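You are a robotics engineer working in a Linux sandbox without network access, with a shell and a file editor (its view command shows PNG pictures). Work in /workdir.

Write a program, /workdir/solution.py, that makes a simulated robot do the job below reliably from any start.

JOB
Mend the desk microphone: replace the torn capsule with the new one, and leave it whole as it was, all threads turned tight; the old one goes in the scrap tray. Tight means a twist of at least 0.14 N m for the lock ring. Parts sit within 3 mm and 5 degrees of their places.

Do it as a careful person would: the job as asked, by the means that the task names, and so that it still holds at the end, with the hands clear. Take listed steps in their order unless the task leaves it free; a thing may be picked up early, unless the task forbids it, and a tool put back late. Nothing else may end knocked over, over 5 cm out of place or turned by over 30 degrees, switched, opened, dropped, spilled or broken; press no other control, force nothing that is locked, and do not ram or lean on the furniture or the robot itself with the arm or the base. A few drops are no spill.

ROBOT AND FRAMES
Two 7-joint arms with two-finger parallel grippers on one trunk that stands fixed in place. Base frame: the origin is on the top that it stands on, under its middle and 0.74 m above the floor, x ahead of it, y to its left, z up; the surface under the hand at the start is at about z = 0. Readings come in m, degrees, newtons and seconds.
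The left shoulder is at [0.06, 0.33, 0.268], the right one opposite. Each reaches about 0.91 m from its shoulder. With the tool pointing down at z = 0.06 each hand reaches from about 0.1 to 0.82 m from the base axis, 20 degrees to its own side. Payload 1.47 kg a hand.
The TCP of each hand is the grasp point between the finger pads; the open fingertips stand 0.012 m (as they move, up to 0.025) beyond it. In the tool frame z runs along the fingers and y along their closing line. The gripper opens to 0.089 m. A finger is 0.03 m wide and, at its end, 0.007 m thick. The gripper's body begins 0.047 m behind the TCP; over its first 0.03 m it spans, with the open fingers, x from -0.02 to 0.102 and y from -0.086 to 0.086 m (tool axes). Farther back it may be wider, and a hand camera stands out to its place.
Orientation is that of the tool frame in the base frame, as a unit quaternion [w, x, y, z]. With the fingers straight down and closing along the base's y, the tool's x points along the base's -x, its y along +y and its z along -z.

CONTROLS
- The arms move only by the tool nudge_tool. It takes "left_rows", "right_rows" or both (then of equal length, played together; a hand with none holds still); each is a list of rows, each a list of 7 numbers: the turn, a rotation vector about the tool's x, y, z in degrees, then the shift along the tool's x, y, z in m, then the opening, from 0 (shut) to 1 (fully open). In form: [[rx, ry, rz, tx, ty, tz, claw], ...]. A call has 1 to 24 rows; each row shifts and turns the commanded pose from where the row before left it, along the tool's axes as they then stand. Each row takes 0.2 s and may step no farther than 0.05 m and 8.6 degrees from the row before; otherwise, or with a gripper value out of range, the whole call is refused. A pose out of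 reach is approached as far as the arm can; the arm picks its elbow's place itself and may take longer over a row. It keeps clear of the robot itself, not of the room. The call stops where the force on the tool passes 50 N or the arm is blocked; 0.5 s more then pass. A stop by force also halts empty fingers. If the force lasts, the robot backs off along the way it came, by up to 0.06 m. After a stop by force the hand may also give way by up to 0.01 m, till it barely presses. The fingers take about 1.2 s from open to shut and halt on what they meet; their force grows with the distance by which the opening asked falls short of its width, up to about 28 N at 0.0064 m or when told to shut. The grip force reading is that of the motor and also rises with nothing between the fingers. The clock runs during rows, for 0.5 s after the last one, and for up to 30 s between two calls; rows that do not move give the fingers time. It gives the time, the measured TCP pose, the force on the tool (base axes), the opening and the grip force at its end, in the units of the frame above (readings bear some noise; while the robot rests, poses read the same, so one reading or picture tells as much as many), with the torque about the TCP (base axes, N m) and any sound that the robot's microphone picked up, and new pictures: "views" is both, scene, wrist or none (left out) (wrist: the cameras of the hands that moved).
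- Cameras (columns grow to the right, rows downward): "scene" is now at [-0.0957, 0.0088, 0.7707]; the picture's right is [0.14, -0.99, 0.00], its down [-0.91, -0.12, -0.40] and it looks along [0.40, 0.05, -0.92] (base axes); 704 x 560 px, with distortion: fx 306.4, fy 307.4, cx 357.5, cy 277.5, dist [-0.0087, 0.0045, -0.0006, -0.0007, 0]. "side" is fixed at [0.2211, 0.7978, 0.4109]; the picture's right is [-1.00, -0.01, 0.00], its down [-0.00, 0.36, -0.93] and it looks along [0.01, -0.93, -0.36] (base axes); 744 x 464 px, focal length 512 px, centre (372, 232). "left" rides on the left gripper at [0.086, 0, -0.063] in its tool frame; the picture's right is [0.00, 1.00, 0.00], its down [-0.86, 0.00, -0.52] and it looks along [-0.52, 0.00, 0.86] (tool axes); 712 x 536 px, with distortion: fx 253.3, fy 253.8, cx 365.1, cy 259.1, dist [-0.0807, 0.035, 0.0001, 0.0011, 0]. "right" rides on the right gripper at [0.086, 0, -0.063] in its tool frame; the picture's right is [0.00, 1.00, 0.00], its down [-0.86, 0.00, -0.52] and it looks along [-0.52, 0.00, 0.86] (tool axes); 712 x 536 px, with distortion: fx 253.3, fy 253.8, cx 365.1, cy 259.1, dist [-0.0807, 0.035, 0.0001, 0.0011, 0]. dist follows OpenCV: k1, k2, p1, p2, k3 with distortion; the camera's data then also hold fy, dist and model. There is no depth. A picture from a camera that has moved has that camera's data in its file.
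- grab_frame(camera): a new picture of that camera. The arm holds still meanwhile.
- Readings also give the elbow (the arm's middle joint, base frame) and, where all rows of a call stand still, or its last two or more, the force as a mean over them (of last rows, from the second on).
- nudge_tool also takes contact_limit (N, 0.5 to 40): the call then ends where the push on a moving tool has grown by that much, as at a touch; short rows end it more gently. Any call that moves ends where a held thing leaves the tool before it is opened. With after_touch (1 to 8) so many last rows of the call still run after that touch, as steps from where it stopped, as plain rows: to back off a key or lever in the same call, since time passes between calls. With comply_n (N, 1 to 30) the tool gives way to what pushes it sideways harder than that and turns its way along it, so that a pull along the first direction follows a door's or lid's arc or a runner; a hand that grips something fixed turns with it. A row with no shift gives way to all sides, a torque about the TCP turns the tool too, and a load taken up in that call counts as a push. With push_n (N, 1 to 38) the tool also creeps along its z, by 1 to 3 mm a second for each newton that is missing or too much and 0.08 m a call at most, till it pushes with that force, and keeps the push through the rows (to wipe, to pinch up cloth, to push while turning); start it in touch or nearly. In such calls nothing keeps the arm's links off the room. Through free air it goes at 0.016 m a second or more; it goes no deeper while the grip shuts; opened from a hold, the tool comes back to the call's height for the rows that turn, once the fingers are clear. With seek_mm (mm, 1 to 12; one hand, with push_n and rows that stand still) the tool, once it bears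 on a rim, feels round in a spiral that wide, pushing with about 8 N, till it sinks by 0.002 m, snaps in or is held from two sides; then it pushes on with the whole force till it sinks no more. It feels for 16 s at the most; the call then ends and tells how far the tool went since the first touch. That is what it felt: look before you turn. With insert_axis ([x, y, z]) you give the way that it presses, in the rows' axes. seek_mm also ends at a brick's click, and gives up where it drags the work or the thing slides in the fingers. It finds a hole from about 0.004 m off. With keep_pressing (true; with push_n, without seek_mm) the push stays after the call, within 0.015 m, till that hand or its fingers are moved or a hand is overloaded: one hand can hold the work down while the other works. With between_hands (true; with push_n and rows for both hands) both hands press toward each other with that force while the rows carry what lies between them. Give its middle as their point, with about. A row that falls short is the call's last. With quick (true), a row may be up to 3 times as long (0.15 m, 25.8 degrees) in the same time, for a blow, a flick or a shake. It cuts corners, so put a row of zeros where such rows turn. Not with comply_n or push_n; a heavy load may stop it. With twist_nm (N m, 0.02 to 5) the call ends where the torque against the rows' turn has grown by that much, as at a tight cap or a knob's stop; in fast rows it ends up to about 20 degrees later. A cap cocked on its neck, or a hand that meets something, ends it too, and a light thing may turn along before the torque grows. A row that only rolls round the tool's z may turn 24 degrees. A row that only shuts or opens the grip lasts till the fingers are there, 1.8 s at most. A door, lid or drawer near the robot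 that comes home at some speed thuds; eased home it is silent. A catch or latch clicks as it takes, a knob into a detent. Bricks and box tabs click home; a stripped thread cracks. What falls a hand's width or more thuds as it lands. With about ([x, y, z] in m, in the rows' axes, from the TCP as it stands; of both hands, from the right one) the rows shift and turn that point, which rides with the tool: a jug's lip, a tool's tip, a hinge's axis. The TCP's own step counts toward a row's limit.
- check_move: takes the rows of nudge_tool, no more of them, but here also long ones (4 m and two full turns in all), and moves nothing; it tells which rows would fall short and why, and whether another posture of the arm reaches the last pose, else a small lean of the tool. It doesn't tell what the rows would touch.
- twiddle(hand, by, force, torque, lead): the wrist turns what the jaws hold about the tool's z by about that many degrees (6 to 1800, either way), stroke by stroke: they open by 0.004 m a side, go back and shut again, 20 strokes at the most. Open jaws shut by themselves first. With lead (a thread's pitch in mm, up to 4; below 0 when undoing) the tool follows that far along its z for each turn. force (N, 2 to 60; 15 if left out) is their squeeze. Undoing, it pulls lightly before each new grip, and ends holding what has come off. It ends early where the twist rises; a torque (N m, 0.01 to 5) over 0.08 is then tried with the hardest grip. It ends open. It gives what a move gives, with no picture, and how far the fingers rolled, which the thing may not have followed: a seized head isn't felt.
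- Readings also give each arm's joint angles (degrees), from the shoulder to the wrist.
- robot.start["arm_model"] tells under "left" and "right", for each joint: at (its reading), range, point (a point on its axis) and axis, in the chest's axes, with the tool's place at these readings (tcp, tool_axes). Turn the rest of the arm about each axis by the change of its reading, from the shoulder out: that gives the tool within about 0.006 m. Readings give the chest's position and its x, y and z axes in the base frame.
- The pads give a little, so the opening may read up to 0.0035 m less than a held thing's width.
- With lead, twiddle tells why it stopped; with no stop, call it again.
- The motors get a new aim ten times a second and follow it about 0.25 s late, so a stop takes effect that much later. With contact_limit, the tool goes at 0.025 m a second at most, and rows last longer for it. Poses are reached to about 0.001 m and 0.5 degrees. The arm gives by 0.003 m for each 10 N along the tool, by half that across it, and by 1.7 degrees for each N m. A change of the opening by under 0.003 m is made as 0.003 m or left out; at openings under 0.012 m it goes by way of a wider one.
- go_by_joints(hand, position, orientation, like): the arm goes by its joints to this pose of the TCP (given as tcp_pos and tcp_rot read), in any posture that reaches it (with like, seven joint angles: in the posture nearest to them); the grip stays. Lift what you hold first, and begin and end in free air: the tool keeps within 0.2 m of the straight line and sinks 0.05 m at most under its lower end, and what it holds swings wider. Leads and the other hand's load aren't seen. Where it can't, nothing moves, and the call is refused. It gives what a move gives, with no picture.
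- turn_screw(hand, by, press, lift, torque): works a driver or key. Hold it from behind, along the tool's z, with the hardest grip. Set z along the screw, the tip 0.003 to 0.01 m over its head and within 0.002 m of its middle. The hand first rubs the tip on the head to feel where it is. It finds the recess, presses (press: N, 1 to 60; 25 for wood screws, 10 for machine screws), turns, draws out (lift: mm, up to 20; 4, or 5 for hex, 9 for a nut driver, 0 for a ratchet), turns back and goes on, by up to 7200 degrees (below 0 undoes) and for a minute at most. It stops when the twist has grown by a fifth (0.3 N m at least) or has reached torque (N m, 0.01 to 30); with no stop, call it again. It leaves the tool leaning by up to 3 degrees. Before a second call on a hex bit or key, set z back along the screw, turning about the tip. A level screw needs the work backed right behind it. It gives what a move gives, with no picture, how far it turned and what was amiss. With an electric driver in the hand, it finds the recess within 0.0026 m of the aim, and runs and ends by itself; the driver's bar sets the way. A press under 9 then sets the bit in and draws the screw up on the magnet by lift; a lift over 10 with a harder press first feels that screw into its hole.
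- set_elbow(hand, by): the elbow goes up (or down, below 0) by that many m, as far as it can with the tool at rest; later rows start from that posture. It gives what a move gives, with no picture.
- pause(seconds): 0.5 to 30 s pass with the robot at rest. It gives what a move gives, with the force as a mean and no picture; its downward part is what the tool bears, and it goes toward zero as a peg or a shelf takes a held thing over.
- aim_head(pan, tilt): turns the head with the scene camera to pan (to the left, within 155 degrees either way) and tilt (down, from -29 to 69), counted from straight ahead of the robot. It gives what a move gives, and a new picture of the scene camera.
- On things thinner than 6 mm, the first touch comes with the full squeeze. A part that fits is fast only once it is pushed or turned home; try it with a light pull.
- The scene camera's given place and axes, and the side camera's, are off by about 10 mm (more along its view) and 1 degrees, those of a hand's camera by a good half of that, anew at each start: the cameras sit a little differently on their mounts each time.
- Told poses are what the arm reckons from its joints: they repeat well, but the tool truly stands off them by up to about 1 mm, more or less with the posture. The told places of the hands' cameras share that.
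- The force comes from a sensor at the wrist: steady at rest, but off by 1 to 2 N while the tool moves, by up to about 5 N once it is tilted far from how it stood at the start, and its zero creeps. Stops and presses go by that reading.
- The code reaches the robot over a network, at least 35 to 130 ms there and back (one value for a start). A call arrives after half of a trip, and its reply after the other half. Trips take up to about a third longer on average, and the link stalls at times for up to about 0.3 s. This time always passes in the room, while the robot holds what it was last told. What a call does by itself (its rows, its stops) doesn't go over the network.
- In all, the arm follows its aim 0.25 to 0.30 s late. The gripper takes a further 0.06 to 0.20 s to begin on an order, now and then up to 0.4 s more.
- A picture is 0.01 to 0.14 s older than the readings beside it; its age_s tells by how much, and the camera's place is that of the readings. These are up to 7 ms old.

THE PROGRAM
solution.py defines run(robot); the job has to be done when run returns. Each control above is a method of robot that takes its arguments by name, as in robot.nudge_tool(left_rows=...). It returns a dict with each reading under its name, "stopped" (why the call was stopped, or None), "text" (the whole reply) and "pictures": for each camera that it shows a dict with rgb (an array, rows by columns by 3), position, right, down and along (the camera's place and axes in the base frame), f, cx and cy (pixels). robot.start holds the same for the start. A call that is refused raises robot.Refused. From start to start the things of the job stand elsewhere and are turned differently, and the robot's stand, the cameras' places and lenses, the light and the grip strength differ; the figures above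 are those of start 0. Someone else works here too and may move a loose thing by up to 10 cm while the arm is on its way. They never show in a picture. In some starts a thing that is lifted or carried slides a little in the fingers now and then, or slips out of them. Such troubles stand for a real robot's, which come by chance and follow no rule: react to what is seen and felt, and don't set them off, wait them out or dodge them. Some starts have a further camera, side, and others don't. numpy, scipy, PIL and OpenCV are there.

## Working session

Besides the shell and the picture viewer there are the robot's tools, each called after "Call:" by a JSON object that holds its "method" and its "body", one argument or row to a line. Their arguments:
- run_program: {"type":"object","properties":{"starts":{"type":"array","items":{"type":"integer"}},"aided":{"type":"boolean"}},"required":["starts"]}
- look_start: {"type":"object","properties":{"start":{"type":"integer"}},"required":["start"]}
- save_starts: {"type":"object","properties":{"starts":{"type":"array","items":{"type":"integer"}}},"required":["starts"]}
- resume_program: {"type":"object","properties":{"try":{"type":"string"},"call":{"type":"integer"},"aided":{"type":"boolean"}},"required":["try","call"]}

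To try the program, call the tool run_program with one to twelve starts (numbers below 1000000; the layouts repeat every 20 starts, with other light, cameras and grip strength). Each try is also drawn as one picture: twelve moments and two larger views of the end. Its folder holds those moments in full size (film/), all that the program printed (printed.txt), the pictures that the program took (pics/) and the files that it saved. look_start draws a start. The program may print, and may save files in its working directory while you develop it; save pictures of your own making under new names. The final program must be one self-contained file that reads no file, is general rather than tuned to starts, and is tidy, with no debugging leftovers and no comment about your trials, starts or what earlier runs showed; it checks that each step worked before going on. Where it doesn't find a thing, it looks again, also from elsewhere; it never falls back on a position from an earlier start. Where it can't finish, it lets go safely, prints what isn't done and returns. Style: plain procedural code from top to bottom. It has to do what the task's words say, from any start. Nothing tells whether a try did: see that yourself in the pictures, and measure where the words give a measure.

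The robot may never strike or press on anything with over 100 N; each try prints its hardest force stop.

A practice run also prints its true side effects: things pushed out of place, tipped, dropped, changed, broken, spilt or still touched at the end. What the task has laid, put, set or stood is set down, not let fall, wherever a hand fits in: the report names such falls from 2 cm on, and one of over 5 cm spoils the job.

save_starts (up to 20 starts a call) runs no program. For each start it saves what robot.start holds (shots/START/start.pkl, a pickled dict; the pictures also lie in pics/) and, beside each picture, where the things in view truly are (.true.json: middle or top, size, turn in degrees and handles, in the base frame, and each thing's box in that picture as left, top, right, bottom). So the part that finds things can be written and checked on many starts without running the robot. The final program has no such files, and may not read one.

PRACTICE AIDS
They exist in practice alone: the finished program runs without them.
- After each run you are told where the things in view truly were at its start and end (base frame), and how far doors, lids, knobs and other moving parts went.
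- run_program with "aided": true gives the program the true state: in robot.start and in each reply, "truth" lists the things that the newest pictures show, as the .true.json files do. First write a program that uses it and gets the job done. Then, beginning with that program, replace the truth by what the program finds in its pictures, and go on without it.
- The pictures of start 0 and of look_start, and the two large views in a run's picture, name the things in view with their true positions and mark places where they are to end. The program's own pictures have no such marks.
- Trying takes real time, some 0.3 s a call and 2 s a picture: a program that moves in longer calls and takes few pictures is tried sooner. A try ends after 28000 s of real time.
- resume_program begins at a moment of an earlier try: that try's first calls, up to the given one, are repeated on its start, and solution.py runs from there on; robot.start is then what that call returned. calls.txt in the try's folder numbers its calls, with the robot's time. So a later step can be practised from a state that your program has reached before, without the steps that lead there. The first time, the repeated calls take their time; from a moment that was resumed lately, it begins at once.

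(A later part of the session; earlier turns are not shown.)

```bash
cd /workdir; sed -n 1,480p main.py
```

```text
"""Mend the desk microphone: take it apart, scrap the torn capsule, fit the new one, close it again."""
from contextlib import suppress

import cv2
import numpy as np
from scipy.optimize import least_squares
from scipy.spatial.transform import Rotation

RING, GRILLE, SCREEN = 'lock ring', 'mesh grille', 'pop screen'
NEW, TORN = 'new capsule', 'torn capsule'
MIC, BLADE, TRAY, LEAFLET = 'microphone body', 'contact blade', 'scrap tray', 'microphone leaflet'

# How a part rests: how far its axis is tipped toward its yaw, and how far it is spun about that axis.
STANDING, LYING, ON_EDGE, UPSIDE_DOWN = (0, 0), (90, 90), (80, 0), (180, 0)

# Sizes in m. hold: the TCP over the part's foot in a grip from above. seat: the foot's height on the
# microphone. waist: how far from its foot a tipped part is taken; its pos lies under that point.
# layer: how many parts go onto the microphone before it. rests: those that a picture tells apart.
CAPSULE = dict(width=0.028, height=0.038, hold=0.037, seat=0.098, waist=0.024, layer=0,
               rests=(STANDING, LYING, ON_EDGE))
PARTS = {
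    RING: dict(width=0.057, height=0.016, hold=0.030, seat=0.077, waist=0.008, layer=3, rests=(STANDING,)),
    GRILLE: dict(width=0.044, height=0.066, hold=0.044, seat=0.086, waist=0.033, layer=2, rests=(STANDING, LYING)),
    SCREEN: dict(width=0.037, height=0.050, hold=0.036, seat=0.092, waist=0.025, layer=1, rests=(STANDING, LYING)),
    NEW: CAPSULE,
    TORN: CAPSULE,
}
CAPSULES = (NEW, TORN)
CAPSULE_THICKNESS = 0.012
TRAY_SIZE, TRAY_FLOOR = np.array([0.12, 0.09, 0.025]), 0.003
BASE_TOP = 0.015                    # of the microphone's domed base, half way out
PITCH = 0.001
THREAD_LENGTH = 0.003
TIGHT = 0.21                        # N m, half as much again as the job asks for
FULL_OPENING = 0.089
HOVER = 0.215                       # TCP height at which a held part clears the whole microphone
HIGH = 0.3                          # TCP height for a wide look
CLOSE = 0.175                       # TCP height for a close look at the capsule's seat
LEAN_TO_STAND_UP = -55              # a part taken at this lean can be given a quarter turn
UP = np.array([0.0, 0.0, 1.0])
WORK_MIDDLE, WORK_REACH = np.array([0.28, 0, 0]), np.array([0.38, 0.55])    # where things are looked for
SIDE = {'right': 1, 'left': -1}
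READY = np.array([25.0, -15, 0, 64, 0, 131, 0])     # joint angles: the hand high up, the table in plain view
IDLE = np.array([70.0, -10, 0, 45, 0, 70, 0])       # joint angles: out of the other arm's way

bot = {}        # the robot, its last readings, the hand at work and what that holds
things = {}     # what is on the table: name -> pos (on what bears it), yaw, rest
stack = []      # the parts that are on the microphone, the innermost first


class Trouble(Exception):
    """A step did not work out."""


def lost(name, why):
    """The trouble that a thing is not where it was taken to be; it will be searched for."""
    things[name]['lost'] = True
    bot['missed'].append((name, things[name]['pos']))
    return Trouble(why)


def thing_at(pos, yaw=0, rest=STANDING):
    return dict(pos=pos, yaw=yaw, rest=rest)


def is_tipped(thing):
    return thing['rest'] in (LYING, ON_EDGE)


def is_round(name, thing):
    return name in (MIC, RING, GRILLE, SCREEN) and not is_tipped(thing)


def top_of(name, thing):
    return thing['pos'][2] + PARTS[name]['width' if is_tipped(thing) else 'height']


def upright_width(name):
    """What the fingers meet when they hold a part as it is fitted."""
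    return CAPSULE_THICKNESS if name in CAPSULES else PARTS[name]['width']


# ---------------------------------------------------------------- geometry

def heading(yaw):
    return np.array([np.cos(np.radians(yaw)), np.sin(np.radians(yaw)), 0.0])


def bearing(vector):
    return np.degrees(np.arctan2(vector[1], vector[0]))


def tool(yaw, lean=0):
    """Fingers down, the hand camera looking along yaw; a lean above 0 puts the camera underneath."""
    return Rotation.from_euler('ZY', [yaw, -lean], degrees=True).as_matrix() @ np.diag([-1.0, 1.0, -1.0])


def yaw_of(R):
    return bearing(np.cross(R[:, 1], UP))


def at_height(p, z):
    return np.array([p[0], p[1], z])


def fingertip(opening):
    """How far the fingertips stand beyond the TCP."""
    return np.sqrt(0.055 ** 2 - (opening / 2 - 0.009) ** 2) - 0.030


def other(hand):
    return 'left' if hand == 'right' else 'right'


def shoulder(hand):
    return at_height(bot['arms'][hand]['point'][0], 0)


def chain(hand, q):
    """Points on the joints' axes, those axes, and the tool's pose, for the joint angles q."""
    arm = bot['arms'][hand]
    turns = Rotation.from_rotvec(arm['axis'] * (q - arm['at'])[:, None], degrees=True).as_matrix()
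    R, shift, points, axes = np.eye(3), np.zeros(3), [], []
    for turn, axis, point in zip(turns, arm['axis'], arm['point']):
        points.append(R @ point + shift)
        axes.append(R @ axis)
        shift = shift + R @ (point - turn @ point)
        R = R @ turn
    return np.array(points), np.array(axes), R @ arm['tcp'] + shift, R @ arm['tool_axes'].T


def posture(hand, p, R, q=None):
    """Joint angles for a tool pose, near q or else with the elbow up; None if out of reach."""
    if q is None:
        way = bearing(p - shoulder(hand))
        roll = (way - yaw_of(R)) % 360 - 180
        q = np.array([SIDE[hand] * way, 0, 0, 120, 0, 60, SIDE[hand] * roll])
    low, high = bot['arms'][hand]['range'].T
    willing = np.array([1, 1, 0.03, 1, 1, 1, 1])
    for _ in range(20):
        points, axes, p_now, R_now = chain(hand, q)
        error = np.r_[p - p_now, 0.2 * Rotation.from_matrix(R @ R_now.T).as_rotvec()]
        if np.linalg.norm(error) < 0.0005:
            return q
        J = np.vstack([np.cross(axes, p_now - points).T, 0.2 * axes.T]) * willing
        step = willing * np.degrees(J.T @ np.linalg.solve(J @ J.T + 1e-4 * np.eye(6), error))
        q = np.clip(q + step / max(1, np.abs(step).max() / 30), low + 3, high - 3)
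    return None


# ---------------------------------------------------------------- what is in the way

def shoulder_posts(hand, turn):
    """An arm's column and the housing on its inner side, with the margin that the robot keeps from itself."""
    base = shoulder(hand)
    bulge = base + 0.07 * heading(SIDE[hand] * (turn + 90))
    return [(*base[:2], 0.08, 0, 0.35), (*bulge[:2], 0.07, 0.19, 0.37)]


def thing_posts(name):
    """A thing as upright cylinders: x, y, radius, bottom, top."""
    thing = things[name]
    pos = thing['pos']
    if name == MIC:
        return [(*pos[:2], 0.066, 0, 0.012), (*pos[:2], 0.029, 0, 0.152)]
    along, across = heading(thing['yaw']), heading(thing['yaw'] + 90)
    if name == TRAY:
        return [(*(pos + a * along + b * across)[:2], 0.028, 0, 0.025)
                for a in (-0.04, 0, 0.04) for b in (-0.025, 0.025)]
    if name == LEAFLET:
        return [(*(pos + a * along + b * across)[:2], 0.03, 0, min(0.27, 1.73 * b + 0.03))
                for a in np.linspace(-0.19, 0.19, 11) for b in (0.025, 0.06, 0.095, 0.13, 0.165)]
    part = PARTS[name]
    radius = np.hypot(part['width'] / 2, part['waist'] * is_tipped(thing))
    return [(*pos[:2], radius, 0, top_of(name, thing))]


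def posts(hand, but=None):
    """All that a hand has to keep clear of: the mast, the resting arm and the things on the table."""
    found = [(0, 0, 0.04, 0, 0.12), (-0.025, 0, 0.035, 0, 0.2), (-0.05, 0, 0.035, 0, 0.35), (-0.09, 0, 0.05, 0, 0.9)]
    found += shoulder_posts(other(hand), IDLE[0]) + [(*shoulder(other(hand))[:2], 0.085, 0.35, 0.62)]
    for name in things:
        if name != but:
            found += thing_posts(name)
    return found


def clearance(hand, q, obstacles, opening, load=False):
    """The least gap between the obstacles and the hand, the wrist and the forearm."""
    points, _, p, R = chain(hand, q)
    finger, knuckle = opening / 2 + 0.004, opening / 2 + 0.024
    balls = [(x, s * y, z, r) for s in (-1, 1) for x, y, z, r in (
        (0.007, finger, 0.006, 0.01), (-0.007, finger, 0.006, 0.01), (0, knuckle, -0.03, 0.018),
        (0, 0.025, -0.085, 0.038))]
    balls += [(0.08, 0, -0.07, 0.022), (0.05, 0, -0.11, 0.02), (0, 0, -0.14, 0.042), (0, 0, -0.19, 0.045),
              (0, 0, -0.25, 0.047)]
    if load:
        balls.append((0, 0, 0.018, 0.03))
    balls = np.array(balls)
    forearm = points[5] + np.outer([0, 0.25, 0.5], points[3] - points[5])
    centres = np.vstack([p + balls[:, :3] @ R.T, forearm])
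    radii = np.r_[balls[:, 3], 0.065, 0.055, 0.055]
    post = np.array(obstacles + shoulder_posts(hand, q[0]))
    aside = np.linalg.norm(centres[:, None, :2] - post[:, :2], axis=2) - post[:, 2]
    beyond = np.maximum(post[:, 3] - centres[:, 2:], centres[:, 2:] - post[:, 4])
    gap = np.hypot(np.maximum(aside, 0), np.maximum(beyond, 0)) + np.minimum(np.maximum(aside, beyond), 0)
    walls = np.minimum(0.66 - centres[:, 0], 0.62 - np.abs(centres[:, 1]))
    return (np.minimum(gap.min(axis=1), walls) - radii).min()


def has_failed(hand, p, R, within=0.02):
    """Whether a hand was held up before on its way to about this pose, within so much of its height."""
    return any(who == hand and (np.abs(p - p_bad) < [0.04, 0.04, within]).all() and np.trace(R.T @ R_bad) > 2.5
               for who, p_bad, R_bad in bot['failed'])


def ease(hand, p, R, top, but=None, opening=0.07):
    """How freely a hand comes straight down from top to a pose: up to 0.03, below 0 if it can't."""
    obstacles = posts(hand, but)
    low, high = bot['arms'][hand]['range'].T
    q, worst = None, 0.002 if has_failed(hand, p, R, 0.1) else 0.03
    for z in np.linspace(top, p[2], 3):
        q = posture(hand, at_height(p, z), R, q)
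        if q is None:
            return -1
        slack = min((q - low).min(), (high - q).min(), abs(q[5]) - 6, q[3] - 30)
        worst = min(worst, clearance(hand, q, obstacles, opening), 0.002 * (slack - 3))
        if worst < 0:
            break
    return worst


def easiest(options, rate, enough=0.018):
    """The first option that is rated enough, else the best that can be done at all, else None."""
    best, best_rating = None, 0
    for option in options:
        rating = rate(option)
        if rating >= enough:
            return option
        if rating > best_rating:
            best, best_rating = option, rating
    return best


def yaws_for(hand, p, step=30):
    """Yaws of a hand over p, those first that leave its wrist the most play."""
    middle = bearing(p - shoulder(hand)) + 180
    return [middle + turn for turn in sorted(range(-150, 151, step), key=abs)]


def bare_spots(hand, near, but=None):
    """Places on the table with room around them, in the hand's good reach, the nearest first."""
    spots = np.array([(x, y, 0) for x in np.arange(0.08, 0.56, 0.03) for y in np.arange(-0.27, 0.28, 0.03)])
    post = np.array([post for post in posts(hand, but) + shoulder_posts(hand, 0) if post[3] < 0.1])
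    room = (np.linalg.norm(spots[:, None, :2] - post[:, :2], axis=2) - post[:, 2]).min(axis=1)
    reach = np.linalg.norm(spots - shoulder(hand), axis=1)
    room = np.minimum(room, np.linalg.norm(spots - shoulder(other(hand)), axis=1) - 0.15)
    cost = np.linalg.norm(spots - near, axis=1) + 10 * np.maximum(0, 0.07 - room) + np.maximum(0, 0.2 - spots[:, 0])
    return [spots[i] for i in np.argsort(cost) if room[i] > 0.045 and 0.26 < reach[i] < 0.62]


# ---------------------------------------------------------------- moving

def reading(name):
    return np.array(bot['reply'][bot['hand'] + '_' + name], float)


def pose():
    w, x, y, z = reading('tcp_rot')
    return reading('tcp_pos'), Rotation.from_quat([x, y, z, w]).as_matrix()


def may_be_on_microphone(name, place):
    """Whether a part that was last over this place can have fallen onto its seat."""
    return name in PARTS and PARTS[name]['layer'] == len(stack) and np.linalg.norm(place - things[MIC]['pos']) < 0.02


def check_hold():
    """Notice when the held part is gone. A capsule may merely have turned in the fingers."""
    held, gone = bot['held'], 'left the tool' in str(bot['reply']['stopped'])
    if not held or not gone and reading('opening') > held['width'] - 0.004:
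        return
    if held['name'] in CAPSULES:
        bot['reply'] = bot['robot'].pause(seconds=1.5)
        held['width'] = float(reading('opening'))
        if held['width'] > 0.004:
            return
    name, below = held['name'], at_height(pose()[0], 0)
    bot['held'] = None
    bot['fallen'].add(name)
    if may_be_on_microphone(name, below):
        stack.append(name)
    else:
        things[name] = dict(thing_at(below), lost=True)
    raise Trouble('the %s slipped out of the fingers' % name)


def act(control, **arguments):
    """Call a control and keep its readings."""
    reply = bot['reply'] = getattr(bot['robot'], control)(**arguments)
    bot['snapped'] |= 'snap' in reply['text'].partition('heard:')[2]
    check_hold()
    return reply


def nudge(rows, **options):
    """Play rows (turn and shift) with the present grip; tells why they were stopped, if they were."""
    rows = [[*map(float, row), bot['claw'][bot['hand']]] for row in rows]
    for first in range(0, len(rows), 24):
        stopped = act('nudge_tool', **{bot['hand'] + '_rows': rows[first:first + 24]}, **options)['stopped']
        if stopped:
            return stopped
    return None


def stay(rows, **options):
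    return nudge([[0] * 6] * rows, **options)


def held_up(p, R):
    """The trouble that the arm did not get to a pose; other poses will be preferred from now on."""
    bot['failed'].append((bot['hand'], p, R))
    return Trouble('the %s arm was held up on its way' % bot['hand'])


def move(p, R=None, step=0.04, tries=2, **options):
    """Go straight to a pose. With a contact limit, tells whether a touch ended the move."""
    p0, R0 = pose()
    R = R0 if R is None else R
    turn = Rotation.from_matrix(R0.T @ R).as_rotvec(degrees=True)
    count = int(max(np.linalg.norm(p - p0) / step, np.linalg.norm(turn) / 8)) + 1
    turned = R0 @ Rotation.from_rotvec(np.outer(np.arange(count), turn) / count, degrees=True).as_matrix()
    stopped = nudge([[*turn / count, *R_row.T @ (p - p0) / count] for R_row in turned], **options)
    if stopped and options:
        return True
    if not stopped and np.linalg.norm(pose()[0] - p) < 0.004:
        return False
    if stopped or tries == 1:
        raise held_up(p, R)
    return move(p, R, step, tries - 1, **options)


def rise(z):
    p = pose()[0]
    if p[2] < z - 0.005:
        move(at_height(p, z))


def roll(degrees, lead=0.0, step=20, **options):
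    count = int(np.ceil(abs(degrees) / step))
    return nudge([[0, 0, degrees / count, 0, 0, lead * degrees / 360 / count]] * count, **options)


def jaws(opening, **options):
    """Open or shut the fingers; gives the opening that they come to."""
    bot['claw'][bot['hand']] = float(min(1.0, opening / FULL_OPENING))
    stay(1, **options)
    return float(reading('opening'))


def swing(q, halvings=3):
    """Go by the joints to the posture q, in shorter hops if need be. Tells whether the arm found a way."""
    p, R = chain(bot['hand'], q)[2:]
    x, y, z, w = Rotation.from_matrix(R).as_quat()
    try:
        act('go_by_joints', hand=bot['hand'], position=p.tolist(), orientation=[w, x, y, z], like=q.tolist())
    except bot['robot'].Refused:
        return halvings > 0 and swing((reading('joint angles') + q) / 2, halvings - 1) and swing(q, halvings - 1)
    return np.linalg.norm(pose()[0] - p) < 0.01


def routes(hand, q, p, R, near):
    """Ways from the posture q to a pose, as a height to rise to and the postures to pass; low ones first."""
    p0, R0 = chain(hand, q)[2:]
    goal = posture(hand, p, R, near)
    if goal is None:
        return
    for height in (0, 0.14, HOVER, 0.3):
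        first = posture(hand, at_height(p0, max(p0[2], height)), R0, q)
        last = posture(hand, at_height(p, max(p[2], height)), R, goal)
        if first is None or last is None:
            continue
        yield height, [first, last]
        middle = (first + last) / 2
        p_mid, R_mid = chain(hand, middle)[2:]
        inward = heading(bearing(shoulder(hand) - p_mid))
        for shift in (0.05 * UP, 0.1 * inward, 0.1 * inward + 0.08 * UP, 0.2 * inward, -0.08 * inward):
            by_way = posture(hand, p_mid + shift, R_mid, middle)
            if by_way is not None:
                yield height, [first, by_way, last]


def travel(p, R, near=None):
    """Take the hand through free air to a pose, by a route that keeps clear of everything."""
    hand = bot['hand']
    obstacles, opening = posts(hand) + [(0, 0, 2, -1, 0)], float(reading('opening'))

    def rate(route):
        stops = route[1]
        gap = min(clearance(hand, a + (b - a) * part, obstacles, opening, bot['held'])
                  for a, b in zip(stops, stops[1:]) for part in np.linspace(0, 1, 13))
        failures = sum(has_failed(hand, *chain(hand, stop)[2:]) for stop in stops)
        return (gap - least) / 10 ** failures

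    q = reading('joint angles')
    least = min(0, clearance(hand, q, obstacles, opening, bot['held'])) - 0.004
    route = easiest(routes(hand, q, p, R, near), rate, enough=0.014 - least)
    if route is None:
        raise held_up(p, R)
    rise(route[0])
    for stop in route[1][1:]:
        if not swing(stop):
            raise held_up(*chain(hand, stop)[2:])
    if route[0] > p[2]:
        move(p, R)


def raise_arm(hand, q=READY):
    """Raise an arm over its own shoulder."""
    bot['hand'] = hand
    if pose()[0][2] < 0.55:
        travel(*chain(hand, READY)[2:], READY)
    if np.abs(reading('joint angles') - q).max() > 10 and not swing(q):
        raise Trouble('the %s arm cannot be raised' % hand)


def take_over(hand):
    """Put a hand to work; the other one rests with its shoulder housing turned away from the table."""
    if bot['working'] != hand:
        raise_arm(other(hand))
        raise_arm(hand)
        raise_arm(other(hand), IDLE)
    bot['hand'] = bot['working'] = hand


def use(hand):
    take_over(hand)
    if hand not in bot['mounts']:
        calibrate()


# ---------------------------------------------------------------- seeing

def cylinder(radius, bottom, top, count=40):
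    return np.array([radius * heading(yaw) + z * UP for yaw in np.arange(count) * 360 / count for z in (bottom, top)])


def box(x, y, z):
    return np.array([(a, b, c) for a in x for b in y for c in z])


def shapes():
    """Each thing, upright and along x, as convex solids with their looks; earlier solids hide later ones.
    Some parts show other sides when they rest otherwise."""
    disc = cylinder(0.0133, -0.0055, 0.0055, 24)[:, [0, 2, 1]] + 0.024 * UP
    block = box((-0.01, 0.01), (-0.006, 0.006), (0, 0.0105))
    sheet = np.vstack([box((-0.21, 0.21), (0,), (0,)), box((-0.21, 0.21), (0.153,), (0.265,))])
    return {MIC: [(None, cylinder(0.031, 0.02, 0.152, 12)), ('dark', cylinder(0.0657, 0, 0.009, 90))],
            TRAY: [('red', box(*np.outer(TRAY_SIZE[:2] / 2, (-1, 1)), (0, TRAY_SIZE[2])))],
            LEAFLET: [('pale', sheet)],
            RING: [('dark', cylinder(0.0285, 0, 0.016))],
            GRILLE: [('mesh', cylinder(0.02, 0.061, 0.062)), (None, cylinder(0.023, 0, 0.06))],
            (GRILLE, LYING): [('wires', cylinder(0.022, 0.003, 0.063))],
            SCREEN: [('orange', cylinder(0.0185, 0.002, 0.05))],
            NEW: [('gold', disc), (None, block)],
            (NEW, LYING): [('pale', block[block[:, 1] > 0]), ('gold', disc)],
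            (NEW, ON_EDGE): [('pale', block[block[:, 0] < 0]), ('gold', disc)],
            TORN: [('olive', disc), ('olive', block)],
            BLADE: [('gold', box((-0.005, 0.005), (-0.0015, 0.0015), (0, 0.008)))]}


SHAPES = shapes()
CLEAR_ENOUGH = {MIC: 0.13, TRAY: 0.25, LEAFLET: 0.25, RING: 0.15, GRILLE: 0.1, SCREEN: 0.25, NEW: 0.2, TORN: 0.2}
CLEAR_GRILLE_TOP = 0.22             # only a standing grille shows its lattice top so clearly


def frame(name, thing):
    """How a thing is turned as it rests, and where its foot is."""
    turn = Rotation.from_euler('ZYZ', [thing['yaw'] or 0, *thing['rest']], degrees=True).as_matrix()
    if thing['rest'] == STANDING:
```

```bash
cd /workdir; sed -n 480,930p main.py
```

```text
    if thing['rest'] == STANDING:
        return turn, thing['pos']
    lowest = min((points @ turn[2]).min() for _, points in SHAPES[name])
    return turn, thing['pos'] - at_height(turn[:, 2] * PARTS[name]['waist'], lowest)


def solids(name, thing):
    turn, foot = frame(name, thing)
    return [(look, points @ turn.T + foot) for look, points in SHAPES.get((name, thing['rest']), SHAPES[name])]


def hand_solids():
    """The fingers and the body of the hand at work, and what it holds."""
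    p, R = pose()
    gap = reading('opening') / 2 - 0.005
    parts = [box((-0.02, 0.02), (side * gap, side * (gap + 0.03)), (-0.04, 0.027)) for side in (-1, 1)]
    parts.append(box((-0.03, 0.03), (-0.1, 0.1), (-0.045, -0.015)))
    if bot['held']:
        parts.append(cylinder(PARTS[bot['held']['name']]['width'] / 2, 0, bot['held']['anchor'][2] + 0.002))
    return [p + part @ R.T for part in parts]


def robot_solids():
    """The mast and the arms' columns."""
    mast = [cylinder(0.045, 0, 0.05), box((-0.04, 0.035), (-0.022, 0.022), (0, 0.19))]
    return mast + [shoulder(hand) + cylinder(0.055, 0, 0.27) for hand in SIDE]


def upper_arm_solids():
    joints = [chain(hand, np.array(bot['reply'][hand + '_joint angles']))[0] for hand in SIDE]
    return [np.vstack([points[i] + cylinder(0.06, -0.04, 0.04) for i in (1, 3)]) for points in joints]


def project(view, points):
    seen = (points - view['position']) @ view['axes'].T
    return seen[..., :2] / np.maximum(seen[..., 2:], 0.01) * view['f'] + view['centre']


def sample(image, pixels):
    pixels = np.atleast_3d(pixels.T).T.astype(np.float32)
    return cv2.remap(image, pixels[..., 0], pixels[..., 1], cv2.INTER_LINEAR).squeeze()


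def outline(view, points):
    return cv2.convexHull(project(view, points).astype(np.float32))[:, 0]


def hide(shown, view, point_sets):
    """A copy of the map of what is in plain view, with these solids blanked."""
    shown = shown.copy()
    for points in point_sets:
        cv2.fillConvexPoly(shown, outline(view, points).round().astype(np.int32), 0)
    return shown


def table_grid(centre, reach, cell):
    x, y = (np.arange(middle - half, middle + half, cell) for middle, half in zip(centre, np.broadcast_to(reach, 2)))
    return np.stack(np.meshgrid(x, y, [0.0], indexing='ij'), axis=-1)[:, :, 0]


def ramp(value, low, high):
    return np.clip((value - low) / (high - low), 0, 1)


def likenesses(rgb, table):
    """How much each pixel looks like each material. Colour ratios to the table's cancel shadows and casts."""
    tone = np.log(rgb + 8) - np.log(table + 8)
    light, red, yellow = tone.mean(axis=2), tone[..., 0] - tone[..., 1], tone[..., 1] - tone[..., 2]
    window = np.ones((9, 9), np.uint8)
    texture = cv2.morphologyEx(light, cv2.MORPH_CLOSE, window) - cv2.morphologyEx(light, cv2.MORPH_OPEN, window)
    mesh = np.sqrt(ramp(texture, 0.1, 0.6) * ramp(yellow, 0.08, -0.12))
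    no_shadow = 0.35 + 0.65 * np.maximum(ramp(yellow, 0.08, 0.2), ramp(red, 0, -0.06))
    return dict(dark=ramp(rgb.sum(axis=2) / table.sum(), 1.3, 0) * ramp(red, 0.5, 0.25),
                pale=ramp(yellow, 0, -0.14) * ramp(light, -1.0, -0.5),
                mesh=mesh, wires=cv2.morphologyEx(mesh, cv2.MORPH_CLOSE, window, iterations=3),
                red=ramp(red, 0.2, 0.7) * ramp(yellow, 0.35, 0.15),
                orange=ramp(red, 0.15, 0.6) * ramp(yellow, 0.05, 0.3),
                gold=ramp(yellow, 0.08, 0.6) * ramp(red, 0.6, 0.4),
                olive=ramp(light, -0.1, -0.9) * ramp(yellow, -0.12, 0.03) * ramp(red, 0.6, 0.3) * no_shadow)


def remount(view, mount):
    """The view with its camera turned and shifted on its mount."""
    return dict(view, position=view['position'] + mount[3:] @ view['axes'],
                axes=Rotation.from_rotvec(mount[:3]).as_matrix() @ view['axes'])


def take_view(camera):
    """A picture free of distortion: its camera, what is in plain view, and the likeness maps."""
    picture = bot['robot'].grab_frame(camera=camera)['pictures'][camera]
    view = dict(position=np.array(picture['position']), f=np.array([picture['f'], picture.get('fy', picture['f'])]),
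                axes=np.array([picture[axis] for axis in ('right', 'down', 'along')]),
                centre=np.array([picture['cx'], picture['cy']]))
    view = remount(view, bot['mounts'].get(camera, np.zeros(6)))
    lens = np.vstack([np.c_[np.diag(view['f']), view['centre']], UP])
    rgb = cv2.undistort(picture['rgb'].astype(np.float32), lens, np.array(picture.get('dist', np.zeros(5))))
    shown = np.pad(np.ones(np.subtract(rgb.shape[:2], 8), np.float32), 4)
    view['shown'] = hide(shown, view, robot_solids() + (hand_solids() if camera in SIDE else upper_arm_solids()))
    rgb = cv2.GaussianBlur(rgb, (0, 0), 0.7)
    below = at_height(pose()[0], 0) if camera in SIDE else np.array([0.22, 0, 0])
    pixels = project(view, table_grid(below, 0.15, 0.006)).reshape(-1, 2)
    bare = sample(others_hidden(view, None), pixels) > 0.9
    view.update(likenesses(rgb, np.median(sample(rgb, pixels)[bare], axis=0)))
    return view


def others_hidden(view, name, floor=0):
    """What is in plain view once the other known things are blanked, as far as they rise over this floor."""
    known = [solids(known, thing) for known, thing in things.items()
             if known != name and not thing.get('lost') and (known, floor) != (TRAY, TRAY_FLOOR)]
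    return hide(view['shown'], view, [points for parts in known for _, points in parts if points[:, 2].max() > floor])


def contrast(view, name, thing, band):
    """How much more a thing's outlines have its looks just inside them than just outside: sum and mean."""
    total = length = whole = 0
    in_front = []
    for look, points in solids(name, thing):
        corners = outline(view, points)
        sides = np.roll(corners, -1, axis=0) - corners
        lengths = np.linalg.norm(sides, axis=1) + 1e-6
        normals = sides[:, ::-1] * [1, -1] / lengths[:, None]
        if look:
            ends = np.cumsum(lengths)
            along = (np.arange(120) + 0.5) * ends[-1] / 120
            side = np.searchsorted(ends, along)
            on = corners[side] + sides[side] * (1 - (ends[side] - along) / lengths[side])[:, None]
            weight = np.full(120, ends[-1] / 120)
            for front_normals, front_offsets in in_front:
                weight *= ramp((on @ front_normals.T - front_offsets).max(axis=1), 0, band)
            across = on + np.array([-1, -0.5, 0.5, 1])[:, None, None] * band * normals[side]
            whole += weight.sum()
            weight *= sample(view['shown'], across).min(axis=0)
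            total += weight @ (np.array([0.5, 0.5, -0.5, -0.5]) @ sample(view[look], across))
            length += weight.sum()
        in_front.append((normals, (normals * corners).sum(axis=1)))
    return total, total / max(length, 0.6 * whole)


def refine(view, name, thing, step, finest, directions=((1, 0, 0), (0, 1, 0))):
    """Shift and turn a thing, by ever smaller steps, until its outlines lie on the edges in the picture."""
    radius = max(np.abs(points[:, :2]).max() for _, points in SHAPES[name]) + 0.005
    pixel = np.linalg.norm(thing['pos'] - view['position']) / view['f'][0]
    changes = [(sign * np.array(direction), 0) for direction in directions for sign in (-1, 1)]
    changes += [(0, np.degrees(sign / radius)) for sign in (-1, 1) if not is_round(name, thing)]
    while step > finest * pixel:
        band = max(1.5, 2 * step / pixel)
        best = contrast(view, name, thing, band)[0]
        for _ in range(10):
            before = thing
            for shift, turn in changes:
                tried = dict(thing, pos=thing['pos'] + step * shift, yaw=thing['yaw'] + step * turn)
                score = contrast(view, name, tried, band)[0]
                if score > best:
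                    thing, best = tried, score
            if thing is before:
                break
        step /= 2
    return thing


def first_guesses(view, name, rest, centre, reach):
    """Poses at the few places where the picture, seen from above, has a patch like a thing; and its size."""
    plain = thing_at(np.zeros(3), 0, rest)
    look, points = max((solid for solid in solids(name, plain) if solid[0]), key=lambda solid: np.ptp(solid[1], axis=0).sum())
    middle, radius = points.mean(axis=0), np.ptp(points[:, :2], axis=0).mean() / 2
    cell = max(0.002, radius / 10)
    grid = table_grid(centre, reach + radius, cell) + centre[2] * UP
    above = sample(view[look] * view['shown'], project(view, grid + middle[2] * UP))
    patch = cv2.GaussianBlur(above, (0, 0), 0.6 * radius / cell) - 0.7 * cv2.GaussianBlur(above, (0, 0), radius / cell)
    patch[np.any(np.abs(grid - WORK_MIDDLE)[..., :2] > WORK_REACH, axis=2)] = -1
    guesses = []
    for _ in range(4):
        place = grid[np.unravel_index(patch.argmax(), patch.shape)]
        patch[np.linalg.norm(grid - place, axis=2) < 1.2 * radius] = -1
        guesses += [thing_at(place - middle[0] * heading(yaw) - middle[1] * heading(yaw + 90), yaw, rest)
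                    for yaw in range(0, 360, 360 if is_round(name, plain) else 30)]
    return guesses, radius


def best_fit(view, name, rest, centre, reach):
    """The pose in which a thing that rests so fits the picture best, and its contrast there."""
    guesses, radius = first_guesses(view, name, rest, centre, reach)
    pixel = np.linalg.norm(guesses[0]['pos'] - view['position']) / view['f'][0]

    def score(thing, band=max(2.0, 0.1 * radius / pixel)):
        return contrast(view, name, thing, band)

    guesses.sort(key=lambda guess: -score(guess, 0.5 * radius / pixel)[0])
    best = max((refine(view, name, guess, 0.25 * radius, 0.4) for guess in guesses[:8]), key=score)
    best = refine(view, name, best, 0.5 * pixel, 0.05)
    return best, score(best)


def floors(name, centre, reach):
    """Where near a place a thing may rest: on the table; a capsule also on the microphone's base or in the tray."""
    raised = [at_height(things[bearer]['pos'], height) for bearer, height in ((MIC, BASE_TOP), (TRAY, TRAY_FLOOR))
              if name == TORN or name == NEW and name in bot['fallen']]
    return [(at_height(centre, 0), reach)] + [(pos, 0.058) for pos in raised if (abs(pos - centre)[:2] < reach).all()]


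def find(view, name, centre=WORK_MIDDLE, reach=WORK_REACH):
    """Where a thing is within reach of a place, or None if the picture does not show it clearly."""
    fits = []
    for floor, room in floors(name, centre, reach):
        plain = dict(view, shown=others_hidden(view, name, floor[2]))
        for rest in PARTS.get(name, {}).get('rests', [STANDING]):
            thing, (total, clearness) = best_fit(plain, name, rest, floor, room)
            if clearness > CLEAR_ENOUGH[name] and (floor[2] == 0 or np.linalg.norm(thing['pos'] - floor) < room):
                fits.append((total * clearness ** 2, dict(thing, score=clearness)))
            if name == GRILLE and clearness > CLEAR_GRILLE_TOP:
                break
    return max(fits, key=lambda fit: fit[0])[1] if fits else None


def measure(name):
    """Find a thing anew with the hand camera. Of poses that look alike it keeps the nearest to its last."""
    before = things[name]
    thing = find(take_view(bot['hand']), name, before['pos'], 0.12)
    if thing is None:
        raise lost(name, 'the %s is not to be seen' % name)
    if is_round(name, thing):
        thing.update(yaw=before['yaw'], rest=STANDING if is_tipped(before) else before['rest'])
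    elif thing['rest'] == STANDING or name not in CAPSULES:
        thing['yaw'] += 180 * round((before['yaw'] - thing['yaw']) / 180)
    things[name] = thing


def measure_blade():
    """Find how the contact blade is turned; by the capsule that sits on it, if there is one."""
    name = stack[0] if stack else BLADE
    view = take_view(bot['hand'])
    seat = at_height(things[MIC]['pos'], PARTS[NEW]['seat'])
    fits = [refine(view, name, thing_at(seat, yaw), 0.001, 0.05) for yaw in range(0, 180, 15)]
    things[MIC]['yaw'] = max(fits, key=lambda fit: contrast(view, name, fit, 1.5))['yaw']


def sight_base():
    """A view of the microphone's base, and where that is in the camera's axes; its size tells how far."""
    view = take_view(bot['hand'])
    view['shown'] = others_hidden(view, MIC)
    base = best_fit(view, MIC, STANDING, things[MIC]['pos'], 0.12)[0]
    ray = (base['pos'] - view['position']) / np.linalg.norm(base['pos'] - view['position'])
    fits = [refine(view, MIC, dict(base, pos=base['pos'] + farther * ray), 0.002, 0.2)
            for farther in np.arange(-0.04, 0.041, 0.004)]
    base = max(fits, key=lambda fit: contrast(view, MIC, fit, 1.5)[1])
    base = refine(view, MIC, base, 0.0005, 0.02, [(1, 0, 0), (0, 1, 0), 3 * ray])
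    if contrast(view, MIC, base, 4.0)[1] < CLEAR_ENOUGH[MIC]:
        raise lost(MIC, 'the microphone is not to be seen')
    return view, view['axes'] @ (base['pos'] - view['position'])


def misfit(unknown, sightings):
    """How far a mount and a place of the microphone are from explaining the sightings, in likely errors."""
    errors = [unknown[:6] / [0.01, 0.01, 0.01, 0.004, 0.004, 0.01]]
    for view, seen in sightings:
        view = remount(view, unknown[:6])
        due = view['axes'] @ (at_height(unknown[6:], 0) - view['position'])
        errors.append(np.r_[(seen[:2] * due[2] / seen[2] - due[:2]) / 0.0004, (seen[2] - due[2]) / 0.003])
    return np.concatenate(errors)


def calibrate():
    """Find how the hand camera sits on its mount, by looking at the microphone from three sides and two heights."""
    hand, sightings = bot['hand'], []
    middle = yaws_for(hand, things[MIC]['pos'])[0]
    for turn, height in ((-120, HIGH), (-120, HOVER), (0, HOVER), (0, HIGH), (120, HIGH), (120, HOVER)):
        fly_over(things[MIC]['pos'], height, [middle + turn + more for more in (0, -25, 25, -50, 50)])
        view, seen = sight_base()
        shift = at_height(view['position'] + seen @ view['axes'] - things[MIC]['pos'], 0)
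        head_error = not bot['mounts'] and not sightings and np.linalg.norm(shift) < 0.05
        if not sightings:
            for thing in things.values() if head_error else [things[MIC]]:
                thing['pos'] = thing['pos'] + shift
        sightings.append((view, seen))
    solved = least_squares(misfit, np.r_[np.zeros(6), things[MIC]['pos'][:2]], x_scale=0.01, args=(sightings,))
    if np.abs(solved.fun[6:]).max() > 3:
        raise Trouble('the views of the microphone do not agree')
    bot['mounts'][hand] = solved.x[:6]
    things[MIC]['pos'] = at_height(solved.x[6:], 0)


def views_from_the_head():
    for hand in (bot['hand'], other(bot['hand']), bot['hand']):
        raise_arm(hand)
    bot['working'] = None
    for pan in (0, 35, -35):
        act('aim_head', pan=pan, tilt=66)
        yield take_view('scene')


def views_from_the_hand(place, height=HIGH):
    for turn in (0, 120, -120):
        with suppress(Trouble):
            middle = yaws_for(bot['hand'], place)[0]
            fly_over(place, height, [middle + turn + more for more in (0, -25, 25)])
            yield take_view(bot['hand'])


def views_of_the_table():
    """Ever more views of the whole table: from the head, then from both hands."""
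    yield from views_from_the_head()
    for hand in (other(bot['hand']), bot['hand']):
        take_over(hand)
        yield from views_from_the_hand(np.array([0.25, 0.1 * SIDE[hand], 0]))


def survey(_):
    """Find all that is on the table, the large things first."""
    for view in views_of_the_table():
        for name in (LEAFLET, MIC, TRAY, NEW):
            thing = things.get(name) or find(view, name)
            if thing:
                things[name] = thing
        if len(things) == 4:
            break
    for name in (MIC, TRAY, NEW):
        if name not in things:
            raise Trouble('the %s is nowhere to be seen' % name)
    things[MIC]['yaw'] = None


def finds(name, last):
    """What looks like a thing, ever farther from its last place; but not where it was missed twice."""
    missed = [pos for who, pos in bot['missed'] if who == name]
    empty = [pos + cylinder(0.03, 0, 0.03) for pos in missed
             if sum(np.linalg.norm(pos - again) < 0.02 for again in missed) > 1]
    for views, centre, reach in ((views_from_the_hand(last, HOVER), last, 0.15),
                                 (views_from_the_hand(last), last, 0.3),
                                 (views_of_the_table(), WORK_MIDDLE, WORK_REACH)):
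        for view in views:
            yield find(dict(view, shown=hide(view['shown'], view, empty)), name, centre, reach)


def search(name):
    """Look for a lost thing until a close look bears a find out. A part that is nowhere is on the microphone."""
    before = things[name]
    for thing in filter(None, finds(name, before['pos'])):
        things[name] = dict(thing, yaw=None) if name == MIC else thing
        try:
            use(bot['hand'])
            return look_at(name)
        except Trouble:
            things[name] = before
    if not may_be_on_microphone(name, before['pos']):
        raise Trouble('the %s is nowhere to be seen' % name)
    del things[name]
    stack.append(name)


# ---------------------------------------------------------------- taking and putting down

def fly_over(pos, height=HOVER, yaws=None):
    """Take the hand at work to where its camera has a good view of a place on the table."""
    hand = bot['hand']
    outward = heading(bearing(pos - shoulder(hand)))
    views = ((at_height(pos + aside * outward, height), tool(yaw))
             for aside in (0, -0.06, 0.06, -0.12, 0.12) for yaw in yaws or yaws_for(hand, pos))
    view = easiest(views, lambda view: ease(hand, *view, height), enough=0.012)
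    if view is None:
        raise Trouble('the %s hand finds no place to look from' % hand)
    travel(*view)


def look_at(name):
    fly_over(things[name]['pos'])
    measure(name)


def has_moved(before, now):
    turn = ((now['yaw'] or 0) - (before['yaw'] or 0) + 180) % 360 - 180
    return np.linalg.norm(now['pos'] - before['pos']) > 0.015 or abs(turn) > 20 or now['rest'] != before['rest']


def wide_enough(width):
    return max(width, PARTS[NEW]['width']) + 0.02


def grip(name, thing, turn, lean=0):
    """How a hand, turned so far from a part on the table and leaning so, holds it: pose and width."""
    part, pos, crosswise = PARTS[name], thing['pos'], 45 < turn % 180 < 135
    width = part['width'] if crosswise or thing['rest'] == LYING else upright_width(name)
    low = part['hold'] - fingertip(width)
    if is_tipped(thing):
        low = 0.0015 if lean else max(0.002, part['width'] / 2 - 0.014)
        if crosswise:
            width, pos = part['height'], pos + (part['height'] / 2 - part['waist']) * heading(thing['yaw'])
    R = tool(thing['yaw'] + turn, lean)
    return pos + low * UP - R @ [0.015 * np.sign(lean), 0, fingertip(width)], R, width


def ways_to_hold(hand, name, thing, purpose):
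    """The turns and leans in which a part can be taken: to fit it, to stand it up, or just to shift it.
    The plainest come first."""
    if purpose == ('stand up' if thing['rest'] == STANDING else 'fit'):
        return []
    leans, step = {'fit': ((0,), 180), 'stand up': ((LEAN_TO_STAND_UP,), 360),
                   'shift': ((0, -25, 25, -45, 45), 30 if name in CAPSULES else 90)}[purpose]
    easy = [yaw - thing['yaw'] for yaw in yaws_for(hand, thing['pos'])]
    if is_round(name, thing):
        return [(turn, lean) for lean in leans for turn in [0] + easy]

    def awkwardness(way):
        turn, lean = way
        return abs(lean) + 30 * (turn % 90 > 0) + 5 * (45 < turn % 180 < 135) - np.cos(np.radians(turn - easy[0]))

    return sorted(((turn, lean) for lean in leans for turn in range(0, 360, step)), key=awkwardness)


def rate_grip(hand, name, p, R, width):
    return ease(hand, p, R, HOVER, but=name, opening=wide_enough(width))


def best_way(hand, name, thing, purpose):
    """The easiest turn and lean in which a hand takes a part for this purpose, and how easy that is."""
    def rate(way):
        return rate_grip(hand, name, *grip(name, thing, *way))

    way = easiest(ways_to_hold(hand, name, thing, purpose), rate)
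    return way, rate(way) if way else -1


def close_on(width, any_way=False):
    """Shut the fingers. Gives 0 if they meet this width; else they open again, and it gives the difference."""
    difference = jaws(0) - width
    if abs(difference) < 0.003 or any_way and width + difference > 0.006:
        return 0
    jaws(wide_enough(width))
    return difference


def note_held(name, foot, rest=STANDING, lean=0, twist=0):
    """Keep how the part is to be put down: its rest, the hand's lean, its turn to the hand, the point under it."""
    p, R = pose()
    anchor = R.T @ (foot - p) - tool(0, lean).T @ frame(name, thing_at(np.zeros(3), twist, rest))[1]
    bot['held'] = dict(name=name, anchor=anchor, width=float(reading('opening')), rest=rest, lean=lean, twist=twist)


def take_from_table(name, purpose):
    """Take a part by the easiest of its grips, after a close look that shows it still there."""
    hand, before = bot['hand'], things[name]
    way = best_way(hand, name, before, purpose)[0]
    if way is None:
        raise lost(name, 'the %s hand cannot get at the %s' % (hand, name))
    yaw, lean = before['yaw'] + way[0], way[1]
    jaws(wide_enough(grip(name, before, *way)[2]))
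    close_view = (at_height(before['pos'], top_of(name, before) + 0.065), tool(yaw))
    if ease(hand, *close_view, HOVER, opening=reading('opening')) > 0.004:
        travel(*close_view)
        measure(name)
    else:
```

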